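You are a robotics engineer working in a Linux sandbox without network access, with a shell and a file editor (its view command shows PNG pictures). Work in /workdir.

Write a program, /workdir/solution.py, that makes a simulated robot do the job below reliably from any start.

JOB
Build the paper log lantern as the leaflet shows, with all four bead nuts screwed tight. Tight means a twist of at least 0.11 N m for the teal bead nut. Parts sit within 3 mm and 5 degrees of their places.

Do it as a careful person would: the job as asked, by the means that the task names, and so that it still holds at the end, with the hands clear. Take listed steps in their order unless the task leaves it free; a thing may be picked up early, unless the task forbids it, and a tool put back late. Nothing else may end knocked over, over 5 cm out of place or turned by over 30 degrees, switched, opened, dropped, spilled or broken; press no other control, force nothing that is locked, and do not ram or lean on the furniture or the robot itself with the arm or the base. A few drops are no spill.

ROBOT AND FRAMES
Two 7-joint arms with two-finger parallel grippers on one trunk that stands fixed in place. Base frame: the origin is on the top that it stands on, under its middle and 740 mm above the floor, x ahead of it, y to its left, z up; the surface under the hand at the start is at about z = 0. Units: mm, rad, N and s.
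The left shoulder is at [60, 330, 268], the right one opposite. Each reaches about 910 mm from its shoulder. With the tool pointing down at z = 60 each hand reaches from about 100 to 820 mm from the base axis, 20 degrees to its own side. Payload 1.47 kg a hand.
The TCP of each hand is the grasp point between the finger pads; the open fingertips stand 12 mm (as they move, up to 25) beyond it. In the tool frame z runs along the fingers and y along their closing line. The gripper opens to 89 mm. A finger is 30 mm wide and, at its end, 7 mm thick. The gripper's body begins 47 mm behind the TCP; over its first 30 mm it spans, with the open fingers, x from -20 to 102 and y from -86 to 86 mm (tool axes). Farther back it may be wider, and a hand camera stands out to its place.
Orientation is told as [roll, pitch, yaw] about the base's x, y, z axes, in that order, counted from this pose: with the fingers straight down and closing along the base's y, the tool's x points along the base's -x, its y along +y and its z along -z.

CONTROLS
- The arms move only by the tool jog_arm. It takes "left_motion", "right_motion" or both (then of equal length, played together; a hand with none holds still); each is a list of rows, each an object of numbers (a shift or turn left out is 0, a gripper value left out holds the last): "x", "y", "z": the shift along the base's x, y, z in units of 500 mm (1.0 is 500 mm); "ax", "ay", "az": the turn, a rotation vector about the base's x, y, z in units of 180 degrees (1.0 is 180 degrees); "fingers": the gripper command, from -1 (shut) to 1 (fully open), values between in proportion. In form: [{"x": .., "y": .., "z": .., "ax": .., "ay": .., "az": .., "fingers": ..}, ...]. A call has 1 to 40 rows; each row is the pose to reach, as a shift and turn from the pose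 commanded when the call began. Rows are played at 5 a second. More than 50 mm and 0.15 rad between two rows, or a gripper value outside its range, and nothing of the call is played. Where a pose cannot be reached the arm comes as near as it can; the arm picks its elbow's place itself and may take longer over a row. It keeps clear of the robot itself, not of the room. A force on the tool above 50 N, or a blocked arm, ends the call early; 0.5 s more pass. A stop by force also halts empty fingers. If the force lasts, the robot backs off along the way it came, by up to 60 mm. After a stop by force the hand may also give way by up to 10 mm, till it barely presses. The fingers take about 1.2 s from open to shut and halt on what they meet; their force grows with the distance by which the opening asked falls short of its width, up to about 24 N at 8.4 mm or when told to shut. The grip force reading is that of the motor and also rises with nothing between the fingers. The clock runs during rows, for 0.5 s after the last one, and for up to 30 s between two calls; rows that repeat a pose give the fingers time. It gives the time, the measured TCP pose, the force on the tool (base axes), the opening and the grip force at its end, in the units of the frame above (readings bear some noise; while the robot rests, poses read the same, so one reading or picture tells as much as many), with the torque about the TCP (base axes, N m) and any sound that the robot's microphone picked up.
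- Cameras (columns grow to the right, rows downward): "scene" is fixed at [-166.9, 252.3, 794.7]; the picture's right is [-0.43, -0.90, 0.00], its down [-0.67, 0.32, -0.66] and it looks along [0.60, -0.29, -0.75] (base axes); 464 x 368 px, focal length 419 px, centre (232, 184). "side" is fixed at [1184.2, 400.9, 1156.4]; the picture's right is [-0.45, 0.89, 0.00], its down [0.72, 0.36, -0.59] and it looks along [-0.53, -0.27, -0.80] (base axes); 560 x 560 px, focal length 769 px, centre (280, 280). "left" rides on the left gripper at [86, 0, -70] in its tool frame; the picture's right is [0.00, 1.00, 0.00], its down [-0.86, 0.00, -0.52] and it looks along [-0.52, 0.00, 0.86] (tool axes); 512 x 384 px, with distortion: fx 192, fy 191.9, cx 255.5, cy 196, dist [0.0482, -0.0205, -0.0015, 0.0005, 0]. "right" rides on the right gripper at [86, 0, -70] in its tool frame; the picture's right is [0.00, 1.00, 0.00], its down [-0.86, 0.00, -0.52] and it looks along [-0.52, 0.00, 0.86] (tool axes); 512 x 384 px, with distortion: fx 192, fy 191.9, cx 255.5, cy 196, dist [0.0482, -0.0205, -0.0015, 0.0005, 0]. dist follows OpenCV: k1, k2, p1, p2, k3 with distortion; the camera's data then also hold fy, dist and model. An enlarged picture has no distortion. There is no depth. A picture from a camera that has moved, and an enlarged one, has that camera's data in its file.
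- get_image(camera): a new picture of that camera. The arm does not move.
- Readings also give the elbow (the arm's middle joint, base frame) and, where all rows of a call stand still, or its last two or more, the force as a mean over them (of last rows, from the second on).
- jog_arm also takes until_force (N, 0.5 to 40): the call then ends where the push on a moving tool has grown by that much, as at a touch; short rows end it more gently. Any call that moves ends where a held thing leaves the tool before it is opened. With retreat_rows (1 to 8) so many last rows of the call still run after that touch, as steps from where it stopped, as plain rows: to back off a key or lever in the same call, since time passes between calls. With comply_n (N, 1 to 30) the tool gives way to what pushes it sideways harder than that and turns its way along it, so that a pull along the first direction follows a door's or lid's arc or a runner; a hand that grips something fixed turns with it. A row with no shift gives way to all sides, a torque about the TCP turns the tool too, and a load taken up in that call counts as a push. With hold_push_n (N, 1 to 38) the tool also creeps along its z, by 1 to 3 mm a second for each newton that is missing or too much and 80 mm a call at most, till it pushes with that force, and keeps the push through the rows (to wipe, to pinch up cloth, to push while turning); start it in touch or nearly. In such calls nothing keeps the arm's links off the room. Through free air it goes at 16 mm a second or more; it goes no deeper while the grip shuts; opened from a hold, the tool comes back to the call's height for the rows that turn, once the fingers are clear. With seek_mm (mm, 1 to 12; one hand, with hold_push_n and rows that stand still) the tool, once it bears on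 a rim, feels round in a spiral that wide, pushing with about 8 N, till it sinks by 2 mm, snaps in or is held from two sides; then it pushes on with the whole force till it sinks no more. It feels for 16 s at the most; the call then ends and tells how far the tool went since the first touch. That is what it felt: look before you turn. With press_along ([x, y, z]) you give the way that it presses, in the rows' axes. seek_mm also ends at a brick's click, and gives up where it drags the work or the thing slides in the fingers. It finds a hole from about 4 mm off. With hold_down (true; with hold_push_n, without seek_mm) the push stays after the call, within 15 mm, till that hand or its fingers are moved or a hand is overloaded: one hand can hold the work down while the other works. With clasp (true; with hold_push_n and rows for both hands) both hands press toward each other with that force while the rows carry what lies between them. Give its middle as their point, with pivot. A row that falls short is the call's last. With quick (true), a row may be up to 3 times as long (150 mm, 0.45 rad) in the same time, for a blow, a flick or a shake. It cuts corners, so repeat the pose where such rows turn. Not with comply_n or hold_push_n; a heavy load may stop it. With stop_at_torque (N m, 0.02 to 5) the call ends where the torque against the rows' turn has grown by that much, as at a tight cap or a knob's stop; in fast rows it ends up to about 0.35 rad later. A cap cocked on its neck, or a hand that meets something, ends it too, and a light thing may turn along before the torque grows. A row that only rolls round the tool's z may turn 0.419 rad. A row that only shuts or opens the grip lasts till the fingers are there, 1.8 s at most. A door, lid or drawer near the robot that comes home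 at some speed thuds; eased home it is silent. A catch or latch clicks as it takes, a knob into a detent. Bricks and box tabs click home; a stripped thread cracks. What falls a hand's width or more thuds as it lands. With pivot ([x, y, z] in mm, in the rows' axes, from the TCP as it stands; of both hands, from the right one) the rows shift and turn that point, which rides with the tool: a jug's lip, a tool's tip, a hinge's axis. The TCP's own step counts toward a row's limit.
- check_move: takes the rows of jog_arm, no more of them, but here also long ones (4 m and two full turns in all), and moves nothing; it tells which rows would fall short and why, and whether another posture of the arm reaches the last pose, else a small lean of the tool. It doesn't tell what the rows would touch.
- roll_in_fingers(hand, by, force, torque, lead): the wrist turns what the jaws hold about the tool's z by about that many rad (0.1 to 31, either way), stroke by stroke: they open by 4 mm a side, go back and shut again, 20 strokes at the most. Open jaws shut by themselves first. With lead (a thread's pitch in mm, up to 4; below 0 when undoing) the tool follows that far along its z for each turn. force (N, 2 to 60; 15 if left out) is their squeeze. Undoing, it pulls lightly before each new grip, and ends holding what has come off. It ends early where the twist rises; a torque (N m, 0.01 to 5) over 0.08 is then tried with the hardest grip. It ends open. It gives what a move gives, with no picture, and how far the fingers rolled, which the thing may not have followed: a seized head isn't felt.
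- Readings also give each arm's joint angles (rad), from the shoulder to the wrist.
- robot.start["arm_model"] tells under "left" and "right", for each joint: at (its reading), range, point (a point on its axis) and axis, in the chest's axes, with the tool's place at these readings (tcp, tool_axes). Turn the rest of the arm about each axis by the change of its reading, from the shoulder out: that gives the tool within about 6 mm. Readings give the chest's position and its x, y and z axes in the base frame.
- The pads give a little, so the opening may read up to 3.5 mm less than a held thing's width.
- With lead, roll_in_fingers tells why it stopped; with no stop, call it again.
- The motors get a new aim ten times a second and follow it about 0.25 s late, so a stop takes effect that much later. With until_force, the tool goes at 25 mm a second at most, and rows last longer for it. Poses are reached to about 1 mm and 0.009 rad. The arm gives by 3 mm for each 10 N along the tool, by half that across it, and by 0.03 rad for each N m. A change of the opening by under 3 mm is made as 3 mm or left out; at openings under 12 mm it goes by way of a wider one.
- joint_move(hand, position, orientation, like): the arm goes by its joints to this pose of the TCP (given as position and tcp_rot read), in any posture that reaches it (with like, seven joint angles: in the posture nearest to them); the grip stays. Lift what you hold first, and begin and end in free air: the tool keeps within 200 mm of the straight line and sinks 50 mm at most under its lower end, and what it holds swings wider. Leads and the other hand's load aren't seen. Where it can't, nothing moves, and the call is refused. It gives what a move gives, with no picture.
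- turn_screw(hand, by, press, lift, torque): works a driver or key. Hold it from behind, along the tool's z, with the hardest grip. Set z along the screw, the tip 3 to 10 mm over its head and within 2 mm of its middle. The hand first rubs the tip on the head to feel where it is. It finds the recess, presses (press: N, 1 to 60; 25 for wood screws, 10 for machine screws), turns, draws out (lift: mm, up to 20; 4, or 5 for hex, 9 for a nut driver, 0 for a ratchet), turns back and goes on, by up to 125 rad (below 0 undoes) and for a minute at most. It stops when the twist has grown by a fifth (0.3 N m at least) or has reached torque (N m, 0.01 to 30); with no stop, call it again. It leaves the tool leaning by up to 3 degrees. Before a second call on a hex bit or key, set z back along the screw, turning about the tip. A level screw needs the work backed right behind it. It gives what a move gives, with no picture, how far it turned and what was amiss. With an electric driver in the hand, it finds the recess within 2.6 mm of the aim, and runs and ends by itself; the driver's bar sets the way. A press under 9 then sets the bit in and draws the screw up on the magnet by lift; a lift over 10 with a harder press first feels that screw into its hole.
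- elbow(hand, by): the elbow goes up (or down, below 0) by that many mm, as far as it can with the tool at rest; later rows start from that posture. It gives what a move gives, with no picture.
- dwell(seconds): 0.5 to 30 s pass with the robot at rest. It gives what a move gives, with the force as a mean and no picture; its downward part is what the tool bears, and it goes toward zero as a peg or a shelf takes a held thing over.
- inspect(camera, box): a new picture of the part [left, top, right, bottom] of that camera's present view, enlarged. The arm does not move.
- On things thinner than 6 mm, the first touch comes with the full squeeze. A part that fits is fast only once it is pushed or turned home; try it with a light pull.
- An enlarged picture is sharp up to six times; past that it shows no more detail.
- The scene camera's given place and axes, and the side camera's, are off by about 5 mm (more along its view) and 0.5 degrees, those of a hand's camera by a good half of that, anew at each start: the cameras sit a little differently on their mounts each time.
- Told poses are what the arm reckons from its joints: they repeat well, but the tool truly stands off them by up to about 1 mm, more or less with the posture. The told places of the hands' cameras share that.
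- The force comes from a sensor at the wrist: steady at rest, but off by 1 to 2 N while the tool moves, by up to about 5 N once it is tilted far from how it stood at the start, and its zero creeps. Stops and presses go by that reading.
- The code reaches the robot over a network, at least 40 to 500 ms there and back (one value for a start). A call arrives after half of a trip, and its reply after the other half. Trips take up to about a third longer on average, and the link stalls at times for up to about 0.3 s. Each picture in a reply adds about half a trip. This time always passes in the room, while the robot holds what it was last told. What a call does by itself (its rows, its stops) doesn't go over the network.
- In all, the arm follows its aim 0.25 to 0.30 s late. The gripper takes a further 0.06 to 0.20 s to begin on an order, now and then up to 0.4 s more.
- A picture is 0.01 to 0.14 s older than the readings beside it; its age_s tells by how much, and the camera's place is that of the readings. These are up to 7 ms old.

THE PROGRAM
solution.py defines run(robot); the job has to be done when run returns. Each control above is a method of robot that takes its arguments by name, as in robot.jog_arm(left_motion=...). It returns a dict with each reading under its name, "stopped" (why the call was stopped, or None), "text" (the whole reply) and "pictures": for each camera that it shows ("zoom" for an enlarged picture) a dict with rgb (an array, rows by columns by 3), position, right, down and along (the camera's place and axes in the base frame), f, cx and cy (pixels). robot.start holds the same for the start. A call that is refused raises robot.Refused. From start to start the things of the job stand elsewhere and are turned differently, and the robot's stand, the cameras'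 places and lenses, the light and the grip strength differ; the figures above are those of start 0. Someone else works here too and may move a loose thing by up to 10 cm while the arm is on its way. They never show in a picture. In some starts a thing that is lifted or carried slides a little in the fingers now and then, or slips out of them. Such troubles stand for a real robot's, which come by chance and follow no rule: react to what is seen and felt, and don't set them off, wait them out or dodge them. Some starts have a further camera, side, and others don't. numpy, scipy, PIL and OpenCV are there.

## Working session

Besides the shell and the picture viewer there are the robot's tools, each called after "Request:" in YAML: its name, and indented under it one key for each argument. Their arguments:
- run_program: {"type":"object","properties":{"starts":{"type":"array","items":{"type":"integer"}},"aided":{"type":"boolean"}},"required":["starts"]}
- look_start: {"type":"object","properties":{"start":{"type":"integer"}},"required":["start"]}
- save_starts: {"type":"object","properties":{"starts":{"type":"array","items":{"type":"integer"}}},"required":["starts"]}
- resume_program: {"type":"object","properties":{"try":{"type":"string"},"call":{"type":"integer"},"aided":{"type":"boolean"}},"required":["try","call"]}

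Start 0 reads:
time_s: 0.0
left_position: [371.7, 124.1, 301.9]
left_tcp_rot: [0.0, 0.0, 0.0]
left_contact_force: [0.0, 0.0, 0.0]
left_moment: [0.0, 0.0, 0.0]
left_grip_width: 88.7
left_finger_force: 0.1
left_joint angles: [1.056, -0.393, -0.394, 2.183, -0.152, 1.326, -2.416]
left_elbow: [45.0, 398.1, 557.0]
right_position: [341.3, -191.7, 364.2]
right_tcp_rot: [0.0, 0.0, 0.0]
right_contact_force: [0.0, 0.0, 0.0]
right_moment: [0.0, 0.0, 0.0]
right_grip_width: 88.7
right_finger_force: 0.1
right_joint angles: [0.368, -0.548, 0.063, 2.152, 0.033, 1.536, -2.721]
right_elbow: [-42.2, -366.0, 545.0]
chest position: [-0.1, -0.1, 268.2]
chest axes: [[1.0, -0.0002, 0.0], [0.0002, 1.0, 0.0], [0.0, 0.0, 1.0]]
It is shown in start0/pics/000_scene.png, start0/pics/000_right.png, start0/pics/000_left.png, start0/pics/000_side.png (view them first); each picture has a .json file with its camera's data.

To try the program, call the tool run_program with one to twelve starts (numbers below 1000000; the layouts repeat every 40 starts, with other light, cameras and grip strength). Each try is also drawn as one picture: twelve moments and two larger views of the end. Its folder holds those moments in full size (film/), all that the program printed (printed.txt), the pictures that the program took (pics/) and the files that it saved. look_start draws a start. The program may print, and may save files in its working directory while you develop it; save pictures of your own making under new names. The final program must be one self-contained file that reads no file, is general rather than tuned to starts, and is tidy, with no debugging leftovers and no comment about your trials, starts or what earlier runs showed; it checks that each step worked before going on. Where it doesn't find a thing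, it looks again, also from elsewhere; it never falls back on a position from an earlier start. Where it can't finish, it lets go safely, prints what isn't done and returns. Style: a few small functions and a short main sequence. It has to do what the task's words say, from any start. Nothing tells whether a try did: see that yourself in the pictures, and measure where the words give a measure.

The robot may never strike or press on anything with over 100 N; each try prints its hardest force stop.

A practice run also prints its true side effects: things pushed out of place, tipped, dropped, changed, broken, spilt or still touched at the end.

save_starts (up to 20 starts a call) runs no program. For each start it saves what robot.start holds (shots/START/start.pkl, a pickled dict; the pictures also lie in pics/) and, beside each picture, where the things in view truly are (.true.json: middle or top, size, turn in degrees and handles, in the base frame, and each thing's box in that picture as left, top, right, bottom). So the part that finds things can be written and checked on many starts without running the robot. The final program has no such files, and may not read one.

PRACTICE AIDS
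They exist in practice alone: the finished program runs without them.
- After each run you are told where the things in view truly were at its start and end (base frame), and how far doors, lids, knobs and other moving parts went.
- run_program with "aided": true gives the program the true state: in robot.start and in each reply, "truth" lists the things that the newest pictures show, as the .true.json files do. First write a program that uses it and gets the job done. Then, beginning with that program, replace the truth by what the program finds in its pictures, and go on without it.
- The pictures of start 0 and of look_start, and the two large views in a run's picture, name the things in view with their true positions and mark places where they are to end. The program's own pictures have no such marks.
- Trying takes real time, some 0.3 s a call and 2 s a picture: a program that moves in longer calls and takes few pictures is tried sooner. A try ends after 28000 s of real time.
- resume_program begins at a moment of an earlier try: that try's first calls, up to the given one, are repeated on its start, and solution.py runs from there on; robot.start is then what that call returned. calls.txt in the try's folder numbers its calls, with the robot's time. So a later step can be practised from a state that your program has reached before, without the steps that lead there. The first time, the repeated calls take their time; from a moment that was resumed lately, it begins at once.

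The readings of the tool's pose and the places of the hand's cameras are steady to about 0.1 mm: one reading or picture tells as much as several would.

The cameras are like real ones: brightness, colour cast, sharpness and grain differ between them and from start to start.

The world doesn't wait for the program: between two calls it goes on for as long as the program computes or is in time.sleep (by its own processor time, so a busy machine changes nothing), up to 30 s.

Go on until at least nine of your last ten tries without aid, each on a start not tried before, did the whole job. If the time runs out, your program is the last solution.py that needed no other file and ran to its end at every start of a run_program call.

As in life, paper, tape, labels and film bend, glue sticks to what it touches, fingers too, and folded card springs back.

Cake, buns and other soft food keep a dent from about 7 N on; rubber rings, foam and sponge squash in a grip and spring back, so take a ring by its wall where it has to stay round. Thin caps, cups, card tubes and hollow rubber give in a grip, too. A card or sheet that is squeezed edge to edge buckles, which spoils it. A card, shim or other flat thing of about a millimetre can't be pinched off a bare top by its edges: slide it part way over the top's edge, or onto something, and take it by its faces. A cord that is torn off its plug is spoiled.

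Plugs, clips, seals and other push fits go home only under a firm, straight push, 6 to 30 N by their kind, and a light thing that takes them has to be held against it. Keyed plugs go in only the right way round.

```bash
cd /workdir; ls -laR . | head -60; nproc; free -g; python3 -V; pip list 2>/dev/null | head -80
```

```text
.:
total 16
drwxr-xr-x  4 agent agent 4096 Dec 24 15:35 .
drwxr-xr-x 22 root  root  4096 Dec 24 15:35 ..
drwxr-xr-x  2 agent agent 4096 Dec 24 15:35 pics
drwxr-xr-x  3 agent agent 4096 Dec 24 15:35 start0

./pics:
total 8
drwxr-xr-x 2 agent agent 4096 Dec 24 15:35 .
drwxr-xr-x 4 agent agent 4096 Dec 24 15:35 ..

./start0:
total 12
drwxr-xr-x 3 agent agent 4096 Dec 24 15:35 .
drwxr-xr-x 4 agent agent 4096 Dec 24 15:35 ..
drwxr-xr-x 2 agent agent 4096 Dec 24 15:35 pics

./start0/pics:
total 1308
drwxr-xr-x 2 agent agent   4096 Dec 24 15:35 .
drwxr-xr-x 3 agent agent   4096 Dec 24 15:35 ..
-rw-r--r-- 1 agent agent    268 Jan  1  1970 000_left.json
-rw-r--r-- 1 agent agent 258727 Jan  1  1970 000_left.png
-rw-r--r-- 1 agent agent    271 Jan  1  1970 000_right.json
-rw-r--r-- 1 agent agent 316143 Jan  1  1970 000_right.png
-rw-r--r-- 1 agent agent    196 Jan  1  1970 000_scene.json
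-rw-r--r-- 1 agent agent 270506 Jan  1  1970 000_scene.png
-rw-r--r-- 1 agent agent    196 Jan  1  1970 000_side.json
-rw-r--r-- 1 agent agent 457821 Jan  1  1970 000_side.png
2
               total        used        free      shared  buff/cache   available
Mem:               3           0           3           0           0           3
Swap:              0           0           0
Python 3.13.15
```

View /workdir/start0/pics/000_scene.png

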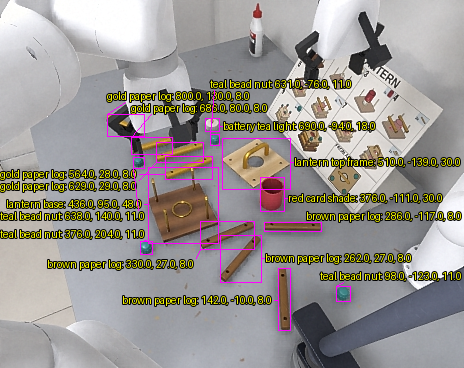

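View /workdir/start0/pics/000_side.png

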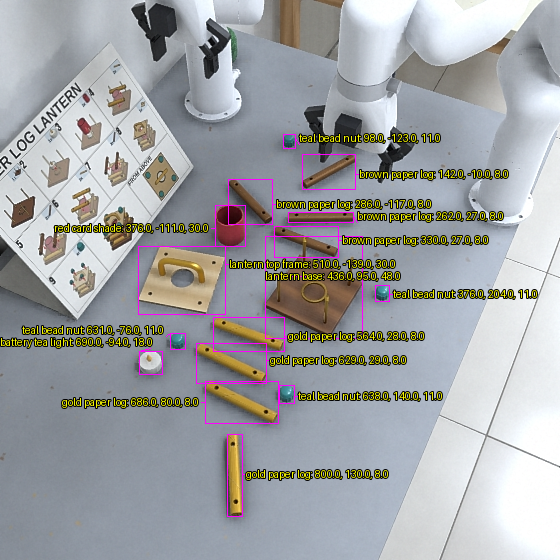

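View /workdir/start0/pics/000_left.png

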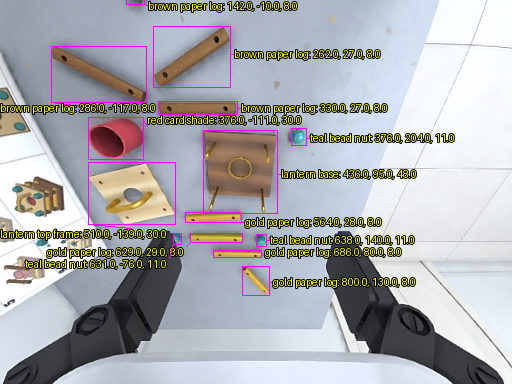

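View /workdir/start0/pics/000_right.png

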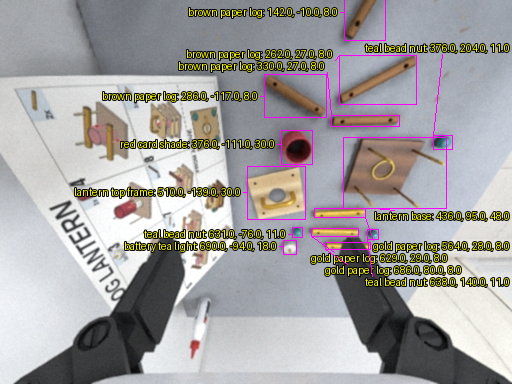

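Request:
save_starts:
  starts: [0,1,2,3,4,5,6,7,8,9,10,11,12,13,14,15,16,17,18,19]

```text
shots/0: start.pkl, pics/000_scene.true.json, pics/000_right.true.json, pics/000_left.true.json, pics/000_side.true.json
shots/1: start.pkl, pics/000_scene.true.json, pics/000_right.true.json, pics/000_left.true.json, pics/000_side.true.json
shots/2: start.pkl, pics/000_scene.true.json, pics/000_right.true.json, pics/000_left.true.json, pics/000_side.true.json
shots/3: start.pkl, pics/000_scene.true.json, pics/000_right.true.json, pics/000_left.true.json, pics/000_side.true.json
shots/4: start.pkl, pics/000_scene.true.json, pics/000_right.true.json, pics/000_left.true.json, pics/000_side.true.json
shots/5: start.pkl, pics/000_scene.true.json, pics/000_right.true.json, pics/000_left.true.json, pics/000_side.true.json
shots/6: start.pkl, pics/000_scene.true.json, pics/000_right.true.json, pics/000_left.true.json, pics/000_side.true.json
shots/7: start.pkl, pics/000_scene.true.json, pics/000_right.true.json, pics/000_left.true.json, pics/000_side.true.json
shots/8: start.pkl, pics/000_scene.true.json, pics/000_right.true.json, pics/000_left.true.json, pics/000_side.true.json
shots/9: start.pkl, pics/000_scene.true.json, pics/000_right.true.json, pics/000_left.true.json, pics/000_side.true.json
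shots/10: start.pkl, pics/000_scene.true.json, pics/000_right.true.json, pics/000_left.true.json, pics/000_side.true.json
shots/11: start.pkl, pics/000_scene.true.json, pics/000_right.true.json, pics/000_left.true.json, pics/000_side.true.json
shots/12: start.pkl, pics/000_scene.true.json, pics/000_right.true.json, pics/000_left.true.json, pics/000_side.true.json
shots/13: start.pkl, pics/000_scene.true.json, pics/000_right.true.json, pics/000_left.true.json, pics/000_side.true.json
shots/14: start.pkl, pics/000_scene.true.json, pics/000_right.true.json, pics/000_left.true.json, pics/000_side.true.json
shots/15: start.pkl, pics/000_scene.true.json, pics/000_right.true.json, pics/000_left.true.json, pics/000_side.true.json
shots/16: start.pkl, pics/000_scene.true.json, pics/000_right.true.json, pics/000_left.true.json, pics/000_side.true.json
shots/17: start.pkl, pics/000_scene.true.json, pics/000_right.true.json, pics/000_left.true.json, pics/000_side.true.json
shots/18: start.pkl, pics/000_scene.true.json, pics/000_right.true.json, pics/000_left.true.json, pics/000_side.true.json
shots/19: start.pkl, pics/000_scene.true.json, pics/000_right.true.json, pics/000_left.true.json, pics/000_side.true.json
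```

```bash
cd /workdir; cat start0/pics/*.json; python3 -c "
import numpy, scipy, PIL, cv2; print(numpy.__version__, scipy.__version__, PIL.__version__, cv2.__version__)"; python3 -c "import matplotlib; print(matplotlib.__version__)"; python3 -c "import sklearn"; python3 -c "import torch"; python3 -c "import numba"; which gcc g++
```

```text
{"position": [285.4, 124.6, 372.3], "right": [-0.0016, 1.0, 0.0008], "down": [0.856, 0.001, 0.5171], "along": [0.5171, 0.0016, -0.856], "f": 192.0, "cx": 255.5, "cy": 196.0, "fy": 191.9, "dist": [0.0482, -0.0205, -0.0015, 0.0005, 0], "model": "radial", "age_s": 0.023}{"position": [256.0, -191.4, 433.8], "right": [-0.0011, 1.0, 0.001], "down": [0.8562, 0.0004, 0.5167], "along": [0.5167, 0.0014, -0.8562], "f": 192.0, "cx": 255.5, "cy": 196.0, "fy": 191.9, "dist": [0.0482, -0.0205, -0.0015, 0.0005, 0], "model": "radial", "age_s": 0.048}{"position": [-166.9, 252.3, 794.7], "right": [-0.4302, -0.9028, 0.0], "down": [-0.6748, 0.3215, -0.6643], "along": [0.5997, -0.2858, -0.7475], "f": 419.2, "cx": 232.0, "cy": 184.0, "age_s": 0.08}{"position": [1184.2, 400.9, 1156.4], "right": [-0.4481, 0.894, 0.0], "down": [0.7196, 0.3607, -0.5934], "along": [-0.5304, -0.2659, -0.8049], "f": 769.3, "cx": 280.0, "cy": 280.0, "age_s": 0.047}2.3.5 1.16.1 12.3.0 4.12.0Traceback (most recent call last):
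  File "<string>", line 1, in <module>
    import matplotlib; print(matplotlib.__version__)
    ^^^^^^^^^^^^^^^^^
ModuleNotFoundError: No module named 'matplotlib'
Traceback (most recent call last):
  File "<string>", line 1, in <module>
    import sklearn
ModuleNotFoundError: No module named 'sklearn'
Traceback (most recent call last):
  File "<string>", line 1, in <module>
    import torch
ModuleNotFoundError: No module named 'torch'
Traceback (most recent call last):
  File "<string>", line 1, in <module>
    import numba
ModuleNotFoundError: No module named 'numba'
which: no gcc in (/usr/local/sbin:/usr/local/bin:/usr/sbin:/usr/bin:/sbin:/bin)
which: no g++ in (/usr/local/sbin:/usr/local/bin:/usr/sbin:/usr/bin:/sbin:/bin)
```

Request:
save_starts:
  starts: [20,21,22,23,24,25,26,27,28,29,30,31,32,33,34,35,36,37,38,39]

```text
shots/20: start.pkl, pics/000_scene.true.json, pics/000_right.true.json, pics/000_left.true.json, pics/000_side.true.json
shots/21: start.pkl, pics/000_scene.true.json, pics/000_right.true.json, pics/000_left.true.json, pics/000_side.true.json
shots/22: start.pkl, pics/000_scene.true.json, pics/000_right.true.json, pics/000_left.true.json, pics/000_side.true.json
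shots/23: start.pkl, pics/000_scene.true.json, pics/000_right.true.json, pics/000_left.true.json, pics/000_side.true.json
shots/24: start.pkl, pics/000_scene.true.json, pics/000_right.true.json, pics/000_left.true.json, pics/000_side.true.json
shots/25: start.pkl, pics/000_scene.true.json, pics/000_right.true.json, pics/000_left.true.json, pics/000_side.true.json
shots/26: start.pkl, pics/000_scene.true.json, pics/000_right.true.json, pics/000_left.true.json, pics/000_side.true.json
shots/27: start.pkl, pics/000_scene.true.json, pics/000_right.true.json, pics/000_left.true.json, pics/000_side.true.json
shots/28: start.pkl, pics/000_scene.true.json, pics/000_right.true.json, pics/000_left.true.json, pics/000_side.true.json
shots/29: start.pkl, pics/000_scene.true.json, pics/000_right.true.json, pics/000_left.true.json, pics/000_side.true.json
shots/30: start.pkl, pics/000_scene.true.json, pics/000_right.true.json, pics/000_left.true.json, pics/000_side.true.json
shots/31: start.pkl, pics/000_scene.true.json, pics/000_right.true.json, pics/000_left.true.json, pics/000_side.true.json
shots/32: start.pkl, pics/000_scene.true.json, pics/000_right.true.json, pics/000_left.true.json, pics/000_side.true.json
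shots/33: start.pkl, pics/000_scene.true.json, pics/000_right.true.json, pics/000_left.true.json, pics/000_side.true.json
shots/34: start.pkl, pics/000_scene.true.json, pics/000_right.true.json, pics/000_left.true.json, pics/000_side.true.json
shots/35: start.pkl, pics/000_scene.true.json, pics/000_right.true.json, pics/000_left.true.json, pics/000_side.true.json
shots/36: start.pkl, pics/000_scene.true.json, pics/000_right.true.json, pics/000_left.true.json, pics/000_side.true.json
shots/37: start.pkl, pics/000_scene.true.json, pics/000_right.true.json, pics/000_left.true.json, pics/000_side.true.json
shots/38: start.pkl, pics/000_scene.true.json, pics/000_right.true.json, pics/000_left.true.json, pics/000_side.true.json
shots/39: start.pkl, pics/000_scene.true.json, pics/000_right.true.json, pics/000_left.true.json, pics/000_side.true.json
```

```bash
cd /workdir; ls -R shots/0; cat shots/0/pics/000_side.true.json; python3 -c "
import pickle
s=pickle.load(open('shots/0/start.pkl','rb'))
for k,v in s.items():
    if k=='pictures':
        for c,p in v.items(): print(c,{a:(b.shape if a=='rgb' else b) for a,b in p.items()})
    else: print(k,repr(v))
"
```

```text
shots/0:
pics
start.pkl

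shots/0/pics:
000_left.json
000_left.png
000_left.true.json
000_right.json
000_right.png
000_right.true.json
000_scene.json
000_scene.png
000_scene.true.json
000_side.json
000_side.png
000_side.true.json
{"time_s": 0.0, "things": [{"name": "lantern base", "centre": [436.0, 95.0, 48.0], "size": [132.0, 132.0, 95.0], "yaw": -93.0, "tilt": 0, "foot_top_z": [0.0, 95.0], "box": [265, 236, 362, 338]}, {"name": "battery tea light", "centre": [690.0, -94.0, 18.0], "size": [38.0, 38.0, 35.0], "yaw": -56.0, "tilt": 0, "foot_top_z": [0.0, 35.0], "box": [139, 351, 162, 374]}, {"name": "red card shade", "centre": [376.0, -111.0, 30.0], "size": [54.0, 54.0, 60.0], "yaw": -133.0, "tilt": 0, "foot_top_z": [0.0, 60.0], "box": [215, 205, 245, 246]}, {"name": "gold paper log", "centre": [564.0, 28.0, 8.0], "size": [128.0, 18.0, 16.0], "yaw": -86.0, "tilt": 0, "foot_top_z": [0.0, 16.0], "box": [213, 317, 284, 351]}, {"name": "gold paper log", "centre": [629.0, 29.0, 8.0], "size": [128.0, 18.0, 16.0], "yaw": -91.0, "tilt": 0, "foot_top_z": [0.0, 16.0], "box": [196, 343, 266, 383]}, {"name": "brown paper log", "centre": [330.0, 27.0, 8.0], "size": [128.0, 18.0, 16.0], "yaw": -89.0, "tilt": 0, "foot_top_z": [0.0, 16.0], "box": [274, 226, 338, 257]}, {"name": "brown paper log", "centre": [262.0, 27.0, 8.0], "size": [128.0, 18.0, 16.0], "yaw": -63.0, "tilt": 0, "foot_top_z": [0.0, 16.0], "box": [288, 212, 353, 222]}, {"name": "gold paper log", "centre": [686.0, 80.0, 8.0], "size": [128.0, 18.0, 16.0], "yaw": -92.0, "tilt": 0, "foot_top_z": [0.0, 16.0], "box": [205, 381, 278, 423]}, {"name": "gold paper log", "centre": [800.0, 130.0, 8.0], "size": [128.0, 18.0, 16.0], "yaw": 32.0, "tilt": 0, "foot_top_z": [0.0, 16.0], "box": [227, 434, 242, 516]}, {"name": "brown paper log", "centre": [286.0, -117.0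, 8.0], "size": [128.0, 18.0, 16.0], "yaw": -117.0, "tilt": 0, "foot_top_z": [0.0, 16.0], "box": [228, 179, 272, 224]}, {"name": "brown paper log", "centre": [142.0, -10.0, 8.0], "size": [128.0, 18.0, 16.0], "yaw": 153.0, "tilt": 0, "foot_top_z": [0.0, 16.0], "box": [302, 154, 355, 189]}, {"name": "lantern top frame", "centre": [510.0, -139.0, 30.0], "size": [128.0, 128.0, 60.0], "yaw": -76.0, "tilt": 0, "foot_top_z": [0.0, 60.0], "box": [138, 246, 225, 314]}, {"name": "teal bead nut", "centre": [631.0, -76.0, 11.0], "size": [25.0, 25.0, 22.0], "yaw": -13.0, "tilt": 0, "foot_top_z": [0.0, 22.0], "box": [170, 333, 185, 349]}, {"name": "teal bead nut", "centre": [638.0, 140.0, 11.0], "size": [25.0, 25.0, 22.0], "yaw": 149.0, "tilt": 0, "foot_top_z": [0.0, 22.0], "box": [279, 385, 294, 403]}, {"name": "teal bead nut", "centre": [376.0, 204.0, 11.0], "size": [25.0, 25.0, 22.0], "yaw": 128.0, "tilt": 0, "foot_top_z": [0.0, 22.0], "box": [375, 285, 389, 301]}, {"name": "teal bead nut", "centre": [98.0, -123.0, 11.0], "size": [25.0, 25.0, 22.0], "yaw": 178.0, "tilt": 0, "foot_top_z": [0.0, 22.0], "box": [283, 134, 295, 148]}]}stopped None
text 'time_s: 0.0\nleft_position: [371.7, 124.1, 301.9]\nleft_tcp_rot: [0.0, 0.0, 0.0]\nleft_contact_force: [0.0, 0.0, 0.0]\nleft_moment: [0.0, 0.0, 0.0]\nleft_grip_width: 88.7\nleft_finger_force: 0.1\nleft_joint angles: [1.056, -0.393, -0.394, 2.183, -0.152, 1.326, -2.416]\nleft_elbow: [45.0, 398.1, 557.0]\nright_position: [341.3, -191.7, 364.2]\nright_tcp_rot: [0.0, 0.0, 0.0]\nright_contact_force: [0.0, 0.0, 0.0]\nright_moment: [0.0, 0.0, 0.0]\nright_grip_width: 88.7\nright_finger_force: 0.1\nright_joint angles: [0.368, -0.548, 0.063, 2.152, 0.033, 1.536, -2.721]\nright_elbow: [-42.2, -366.0, 545.0]\nchest position: [-0.1, -0.1, 268.2]\nchest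 axes: [[1.0, -0.0002, 0.0], [0.0002, 1.0, 0.0], [0.0, 0.0, 1.0]]'
time_s 0.0
left_position [371.7, 124.1, 301.9]
left_tcp_rot [0.0, 0.0, 0.0]
left_contact_force [0.0, 0.0, 0.0]
left_moment [0.0, 0.0, 0.0]
left_grip_width 88.7
left_finger_force 0.1
left_joint angles [1.056, -0.393, -0.394, 2.183, -0.152, 1.326, -2.416]
left_elbow [45.0, 398.1, 557.0]
right_position [341.3, -191.7, 364.2]
right_tcp_rot [0.0, 0.0, 0.0]
right_contact_force [0.0, 0.0, 0.0]
right_moment [0.0, 0.0, 0.0]
right_grip_width 88.7
right_finger_force 0.1
right_joint angles [0.368, -0.548, 0.063, 2.152, 0.033, 1.536, -2.721]
right_elbow [-42.2, -366.0, 545.0]
chest position [-0.1, -0.1, 268.2]
chest axes [[1.0, -0.0002, 0.0], [0.0002, 1.0, 0.0], [0.0, 0.0, 1.0]]
scene {'position': array([-166.9,  252.3,  794.7]), 'right': array([-0.4302, -0.9028,  0.    ]), 'down': array([-0.6748,  0.3215, -0.6643]), 'along': array([ 0.5997, -0.2858, -0.7475]), 'f': 419.2, 'cx': 232.0, 'cy': 184.0, 'age_s': 0.08, 'rgb': (368, 464, 3)}
right {'position': array([ 256. , -191.4,  433.8]), 'right': array([-0.0011,  1.    ,  0.001 ]), 'down': array([8.562e-01, 4.000e-04, 5.167e-01]), 'along': array([ 0.5167,  0.0014, -0.8562]), 'f': 192.0, 'cx': 255.5, 'cy': 196.0, 'fy': 191.9, 'dist': array([ 0.0482, -0.0205, -0.0015,  0.0005,  0.    ]), 'model': 'radial', 'age_s': 0.048, 'rgb': (384, 512, 3)}
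left {'position': array([285.4, 124.6, 372.3]), 'right': array([-1.6e-03,  1.0e+00,  8.0e-04]), 'down': array([0.856 , 0.001 , 0.5171]), 'along': array([ 0.5171,  0.0016, -0.856 ]), 'f': 192.0, 'cx': 255.5, 'cy': 196.0, 'fy': 191.9, 'dist': array([ 0.0482, -0.0205, -0.0015,  0.0005,  0.    ]), 'model': 'radial', 'age_s': 0.023, 'rgb': (384, 512, 3)}
side {'position': array([1184.2,  400.9, 1156.4]), 'right': array([-0.4481,  0.894 ,  0.    ]), 'down': array([ 0.7196,  0.3607, -0.5934]), 'along': array([-0.5304, -0.2659, -0.8049]), 'f': 769.3, 'cx': 280.0, 'cy': 280.0, 'age_s': 0.047, 'rgb': (560, 560, 3)}
arm_model {'left': {'at': [1.0554, -0.39218, -0.39444, 2.18271, -0.15219, 1.3261, -2.41554], 'range': [[-3.05433, 3.05433], [-2.02458, 2.05949], [-3.05433, 3.05433], [-0.05236, 3.15905], [-3.05433, 3.05433], [-1.65806, 3.10669], [-3.05433, 3.05433]], 'point': [[60.0, 330.0, 0.0], [60.0, 330.0, 0.0], [4.8, 427.4, 270.8], [44.4, 398.4, 289.3], [314.8, 174.5, 280.8], [314.8, 174.5, 280.8], [371.7, 124.1, 183.8]], 'axis': [[0.0, 0.0, -1.0], [0.8701, 0.4929, 0.0], [0.1884, -0.3326, -0.9241], [0.6283, 0.764, -0.1469], [-0.7261, 0.6436, 0.242], [0.6633, 0.7483, 0.0002], [-0.0003, 0.0001, 1.0]], 'slides': [False, False, False, False, False, False, False], 'tcp': [371.7, 124.0, 34.0], 'tool_axes': [[-1.0, -0.0007, -0.0003], [-0.0007, 1.0, -0.0001], [0.0003, -0.0001, -1.0]]}, 'right': {'at': [0.36809, -0.54803, 0.06248, 2.15234, 0.03264, 1.53641, -2.72149], 'range': [[-3.05433, 3.05433], [-2.02458, 2.05949], [-3.05433, 3.05433], [-0.05236, 3.15905], [-3.05433, 3.05433], [-1.65806, 3.10669], [-3.05433, 3.05433]], 'point': [[60.0, -330.0, 0.0], [60.0, -330.0, 0.0], [-82.4, -384.9, 250.1], [-41.9, -365.8, 277.4], [272.1, -222.7, 343.1], [272.1, -222.7, 343.1], [341.4, -191.7, 246.1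]], 'axis': [[0.0, 0.0, 1.0], [-0.3598, 0.933, 0.0], [-0.4861, -0.1874, 0.8536], [-0.4088, 0.9121, -0.0325], [0.9125, 0.4077, -0.0344], [-0.408, 0.913, 0.0001], [-0.0001, 0.0001, -1.0]], 'slides': [False, False, False, False, False, False, False], 'tcp': [341.4, -191.7, 96.3], 'tool_axes': [[-1.0, -0.0001, 0.0001], [-0.0001, 1.0, 0.0001], [-0.0001, 0.0001, -1.0]]}}
```

```bash
cd /workdir; cat > solution.py <<'E'
import numpy as np
from PIL import Image
def run(robot):
    print([a for a in dir(robot) if not a.startswith('_')])
    r=robot.inspect(camera='scene', box=[262,20,464,215])
    print(r['text']); print({k:(v.shape if k=='rgb' else v) for k,v in r['pictures']['zoom'].items()})
    r=robot.inspect(camera='side', box=[0,30,200,330])
    r=robot.inspect(camera='side', box=[250,220,400,350])
    r=robot.inspect(camera='side', box=[125,190,265,390])
    r=robot.inspect(camera='left', box=[180,110,320,230])
    print({k:(v.shape if k=='rgb' else v) for k,v in r['pictures']['zoom'].items()})
    r=robot.inspect(camera='right', box=[0,40,250,320])
    print({k:(v.shape if k=='rgb' else v) for k,v in r['pictures']['zoom'].items()})
    for b in [[280,50,350,120],[330,50,400,120],[380,60,450,130],[280,100,350,170],[330,110,400,180],[310,140,380,210]]:
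        r=robot.inspect(camera='scene', box=b)
    print(r['text'])
E
python3 - <<'E'
from PIL import Image
import glob
for cam,name in (('scene','m_scene'),):
    ims=[Image.open(f'/workdir/shots/{i}/pics/000_{cam}.png') for i in range(12)]
    print([im.size for im in ims])
    w,h=464,368
    M=Image.new('RGB',(w*4,h*3))
    for i,im in enumerate(ims): M.paste(im,((i%4)*w,(i//4)*h))
    M.save(f'/workdir/pics/{name}.png')
E
```

```text
[(464, 368), (464, 368), (464, 368), (464, 368), (464, 368), (464, 368), (464, 368), (464, 368), (464, 368), (464, 368), (464, 368), (464, 368)]
```

Request:
run_program:
  starts: [0]
  aided: true

```text
start 0: the program ran to its end; ended at 5 s after 12 calls; force stops 0; side effects: none; picture: runs/003_start0/film.png
truly, at the start (base frame, mm): lantern base middle [436.0, 95.0, 48.0], turned -93.0 degrees; battery tea light middle [690.0, -94.0, 18.0], turned -56.0 degrees; red card shade middle [376.0, -111.0, 30.0], turned -133.0 degrees; gold paper log middle [564.0, 28.0, 8.0], turned -86.0 degrees; gold paper log middle [629.0, 29.0, 8.0], turned -91.0 degrees; brown paper log middle [330.0, 27.0, 8.0], turned -89.0 degrees; brown paper log middle [262.0, 27.0, 8.0], turned -63.0 degrees; gold paper log middle [686.0, 80.0, 8.0], turned -92.0 degrees; gold paper log middle [800.0, 130.0, 8.0], turned 32.0 degrees; brown paper log middle [286.0, -117.0, 8.0], turned -117.0 degrees; brown paper log middle [142.0, -10.0, 8.0], turned 153.0 degrees; lantern top frame middle [510.0, -139.0, 30.0], turned -76.0 degrees; teal bead nut middle [631.0, -76.0, 11.0], turned -13.0 degrees; teal bead nut middle [638.0, 140.0, 11.0], turned 149.0 degrees; teal bead nut middle [376.0, 204.0, 11.0], turned 128.0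 degrees; teal bead nut middle [98.0, -123.0, 11.0], turned 178.0 degrees
truly, at the end (base frame, mm): lantern base middle [436.0, 95.0, 48.0], turned -93.0 degrees; battery tea light middle [690.0, -94.0, 18.0], turned -56.0 degrees; red card shade middle [376.0, -111.0, 30.0], turned -133.0 degrees; gold paper log middle [564.0, 28.0, 8.0], turned -86.0 degrees; gold paper log middle [629.0, 29.0, 8.0], turned -91.0 degrees; brown paper log middle [330.0, 27.0, 8.0], turned -89.0 degrees; brown paper log middle [262.0, 27.0, 8.0], turned -63.0 degrees; gold paper log middle [686.0, 80.0, 8.0], turned -92.0 degrees; gold paper log middle [800.0, 130.0, 8.0], turned 32.0 degrees; brown paper log middle [286.0, -117.0, 8.0], turned -117.0 degrees; brown paper log middle [142.0, -10.0, 8.0], turned 153.0 degrees; lantern top frame middle [510.0, -139.0, 30.0], turned -76.0 degrees; teal bead nut middle [631.0, -76.0, 11.0], turned -13.0 degrees; teal bead nut middle [638.0, 140.0, 11.0], turned 149.0 degrees; teal bead nut middle [376.0, 204.0, 11.0], turned 128.0 degrees; teal bead nut middle [98.0, -123.0, 11.0], turned 178.0 degrees
['Refused', 'start']
1.89 times; it has an f, cx and cy of its own
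{'position': array([-166.9,  252.3,  794.7]), 'right': array([-0.4302, -0.9028,  0.    ]), 'down': array([-0.6748,  0.3215, -0.6643]), 'along': array([ 0.5997, -0.2858, -0.7475]), 'f': 791.1, 'cx': 26.2, 'cy': 309.5, 'age_s': 0.096, 'rgb': (368, 464, 3)}
{'position': array([285.3, 124.7, 372.3]), 'right': array([-1.8e-03,  1.0e+00,  9.0e-04]), 'down': array([0.8559, 0.0012, 0.5171]), 'along': array([ 0.5171,  0.0016, -0.8559]), 'f': 619.0, 'cx': 273.4, 'cy': 274.3, 'age_s': 0.023, 'rgb': (384, 512, 3)}
{'position': array([ 256.1, -191.3,  433.8]), 'right': array([-0.0013,  1.    ,  0.001 ]), 'down': array([8.562e-01, 6.000e-04, 5.167e-01]), 'along': array([ 0.5167,  0.0015, -0.8562]), 'f': 263.3, 'cx': 372.9, 'cy': 213.7, 'age_s': 0.019, 'rgb': (384, 512, 3)}
5.26 times; it has an f, cx and cy of its own
```

View /workdir/pics/m_scene.png

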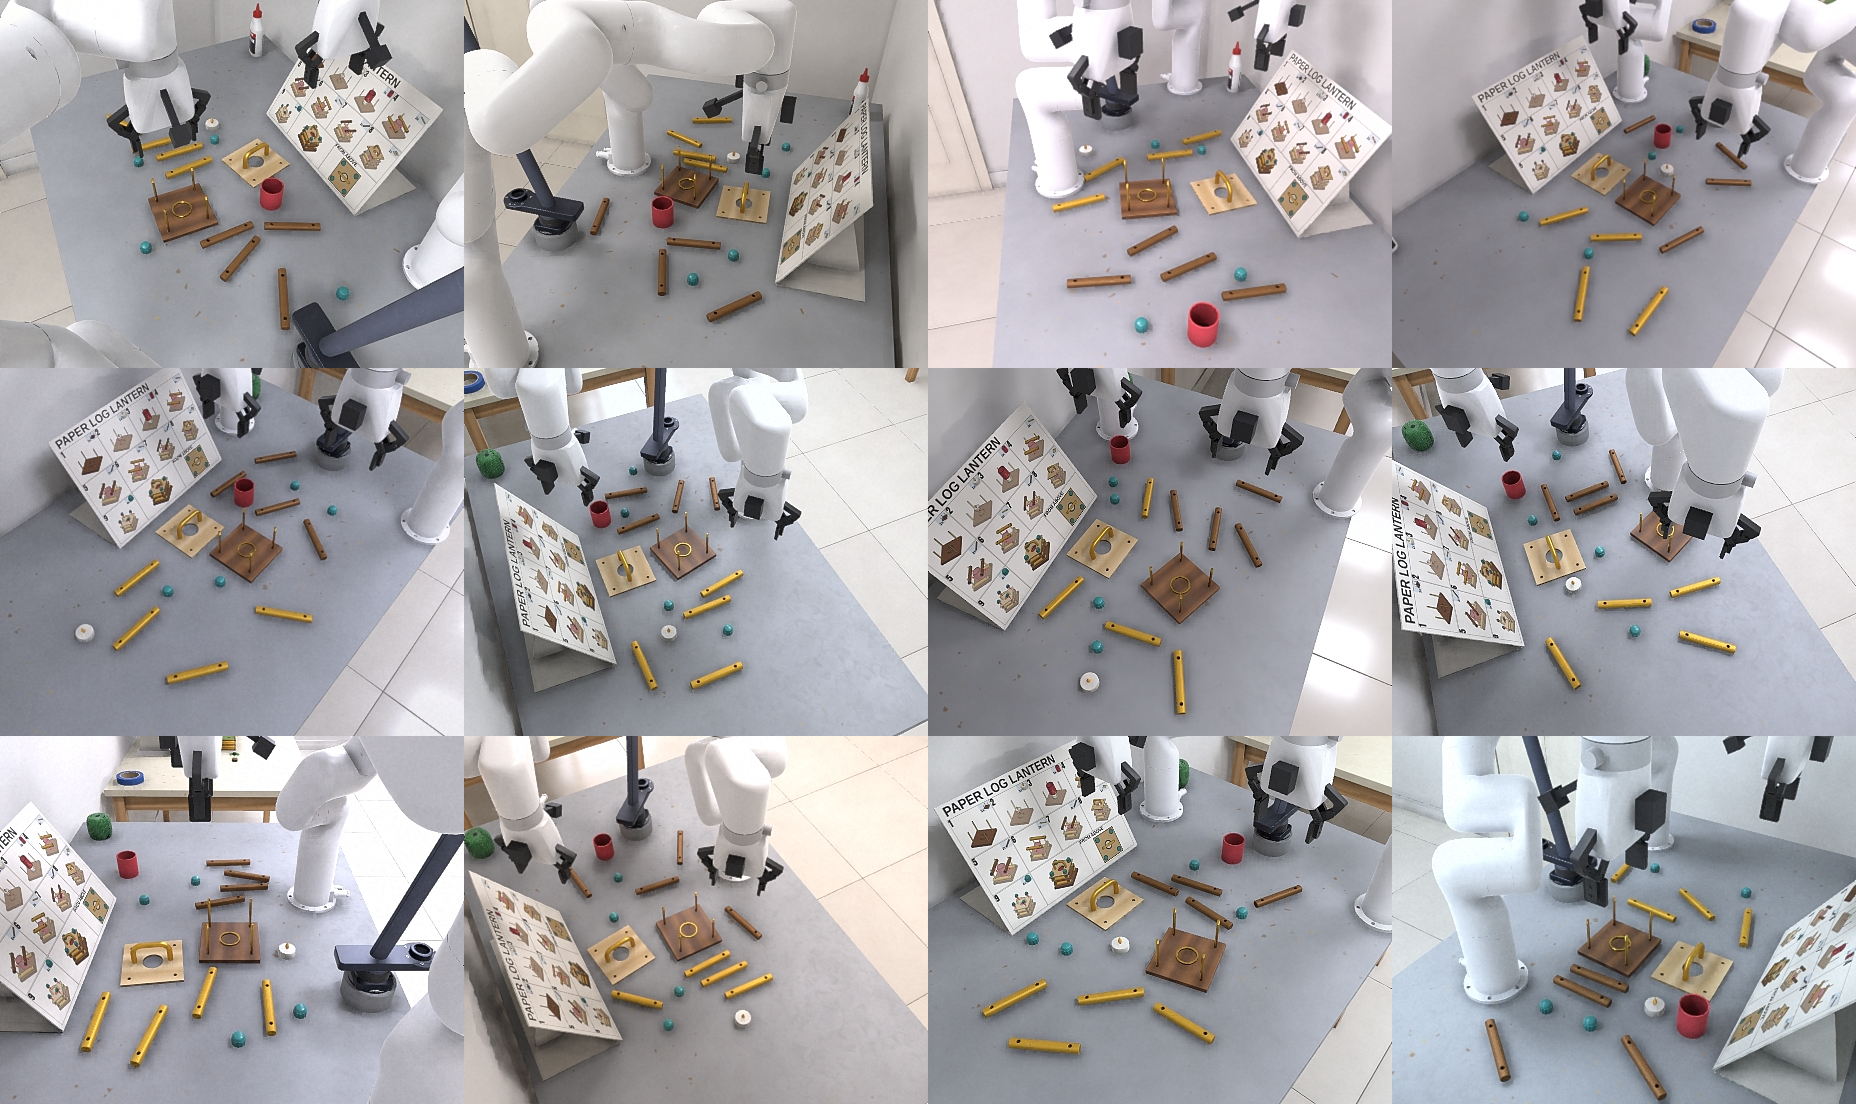

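```bash
cd /workdir; ls -R runs; cat runs/003_start0/calls.txt; python3 - <<'E'
from PIL import Image
import glob
fs=sorted(glob.glob('/workdir/runs/003_start0/pics/*zoom*.png'))
print(fs)
M=Image.new('RGB',(464*3,368*2))
for i,f in enumerate(fs[-6:]): M.paste(Image.open(f),((i%3)*464,(i//3)*368))
M.save('pics/m.png')
E
```

```text
runs:
003_start0

runs/003_start0:
calls.txt
film
film.png
pics
printed.txt
solution.py

runs/003_start0/film:
00_0s.png
01_0s.png
02_0s.png
03_0s.png
04_0s.png
05_0s.png
06_5s.png
07_5s.png
08_5s.png
09_5s.png
10_5s.png
11_5s.png

runs/003_start0/pics:
000_left.json
000_left.png
000_right.json
000_right.png
000_scene.json
000_scene.png
000_side.json
000_side.png
001_zoom.json
001_zoom.png
002_zoom.json
002_zoom.png
003_zoom.json
003_zoom.png
004_zoom.json
004_zoom.png
005_zoom.json
005_zoom.png
006_zoom.json
006_zoom.png
007_zoom.json
007_zoom.png
008_zoom.json
008_zoom.png
009_zoom.json
009_zoom.png
010_zoom.json
010_zoom.png
011_zoom.json
011_zoom.png
012_zoom.json
012_zoom.png
1 0.1 s inspect
2 0.5 s inspect
3 0.9 s inspect
4 1.3 s inspect
5 1.7 s inspect
6 2.0 s inspect
7 2.5 s inspect
8 2.8 s inspect
9 3.2 s inspect
10 3.5 s inspect
11 3.9 s inspect
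12 4.3 s inspect
['/workdir/runs/003_start0/pics/001_zoom.png', '/workdir/runs/003_start0/pics/002_zoom.png', '/workdir/runs/003_start0/pics/003_zoom.png', '/workdir/runs/003_start0/pics/004_zoom.png', '/workdir/runs/003_start0/pics/005_zoom.png', '/workdir/runs/003_start0/pics/006_zoom.png', '/workdir/runs/003_start0/pics/007_zoom.png', '/workdir/runs/003_start0/pics/008_zoom.png', '/workdir/runs/003_start0/pics/009_zoom.png', '/workdir/runs/003_start0/pics/010_zoom.png', '/workdir/runs/003_start0/pics/011_zoom.png', '/workdir/runs/003_start0/pics/012_zoom.png']
```

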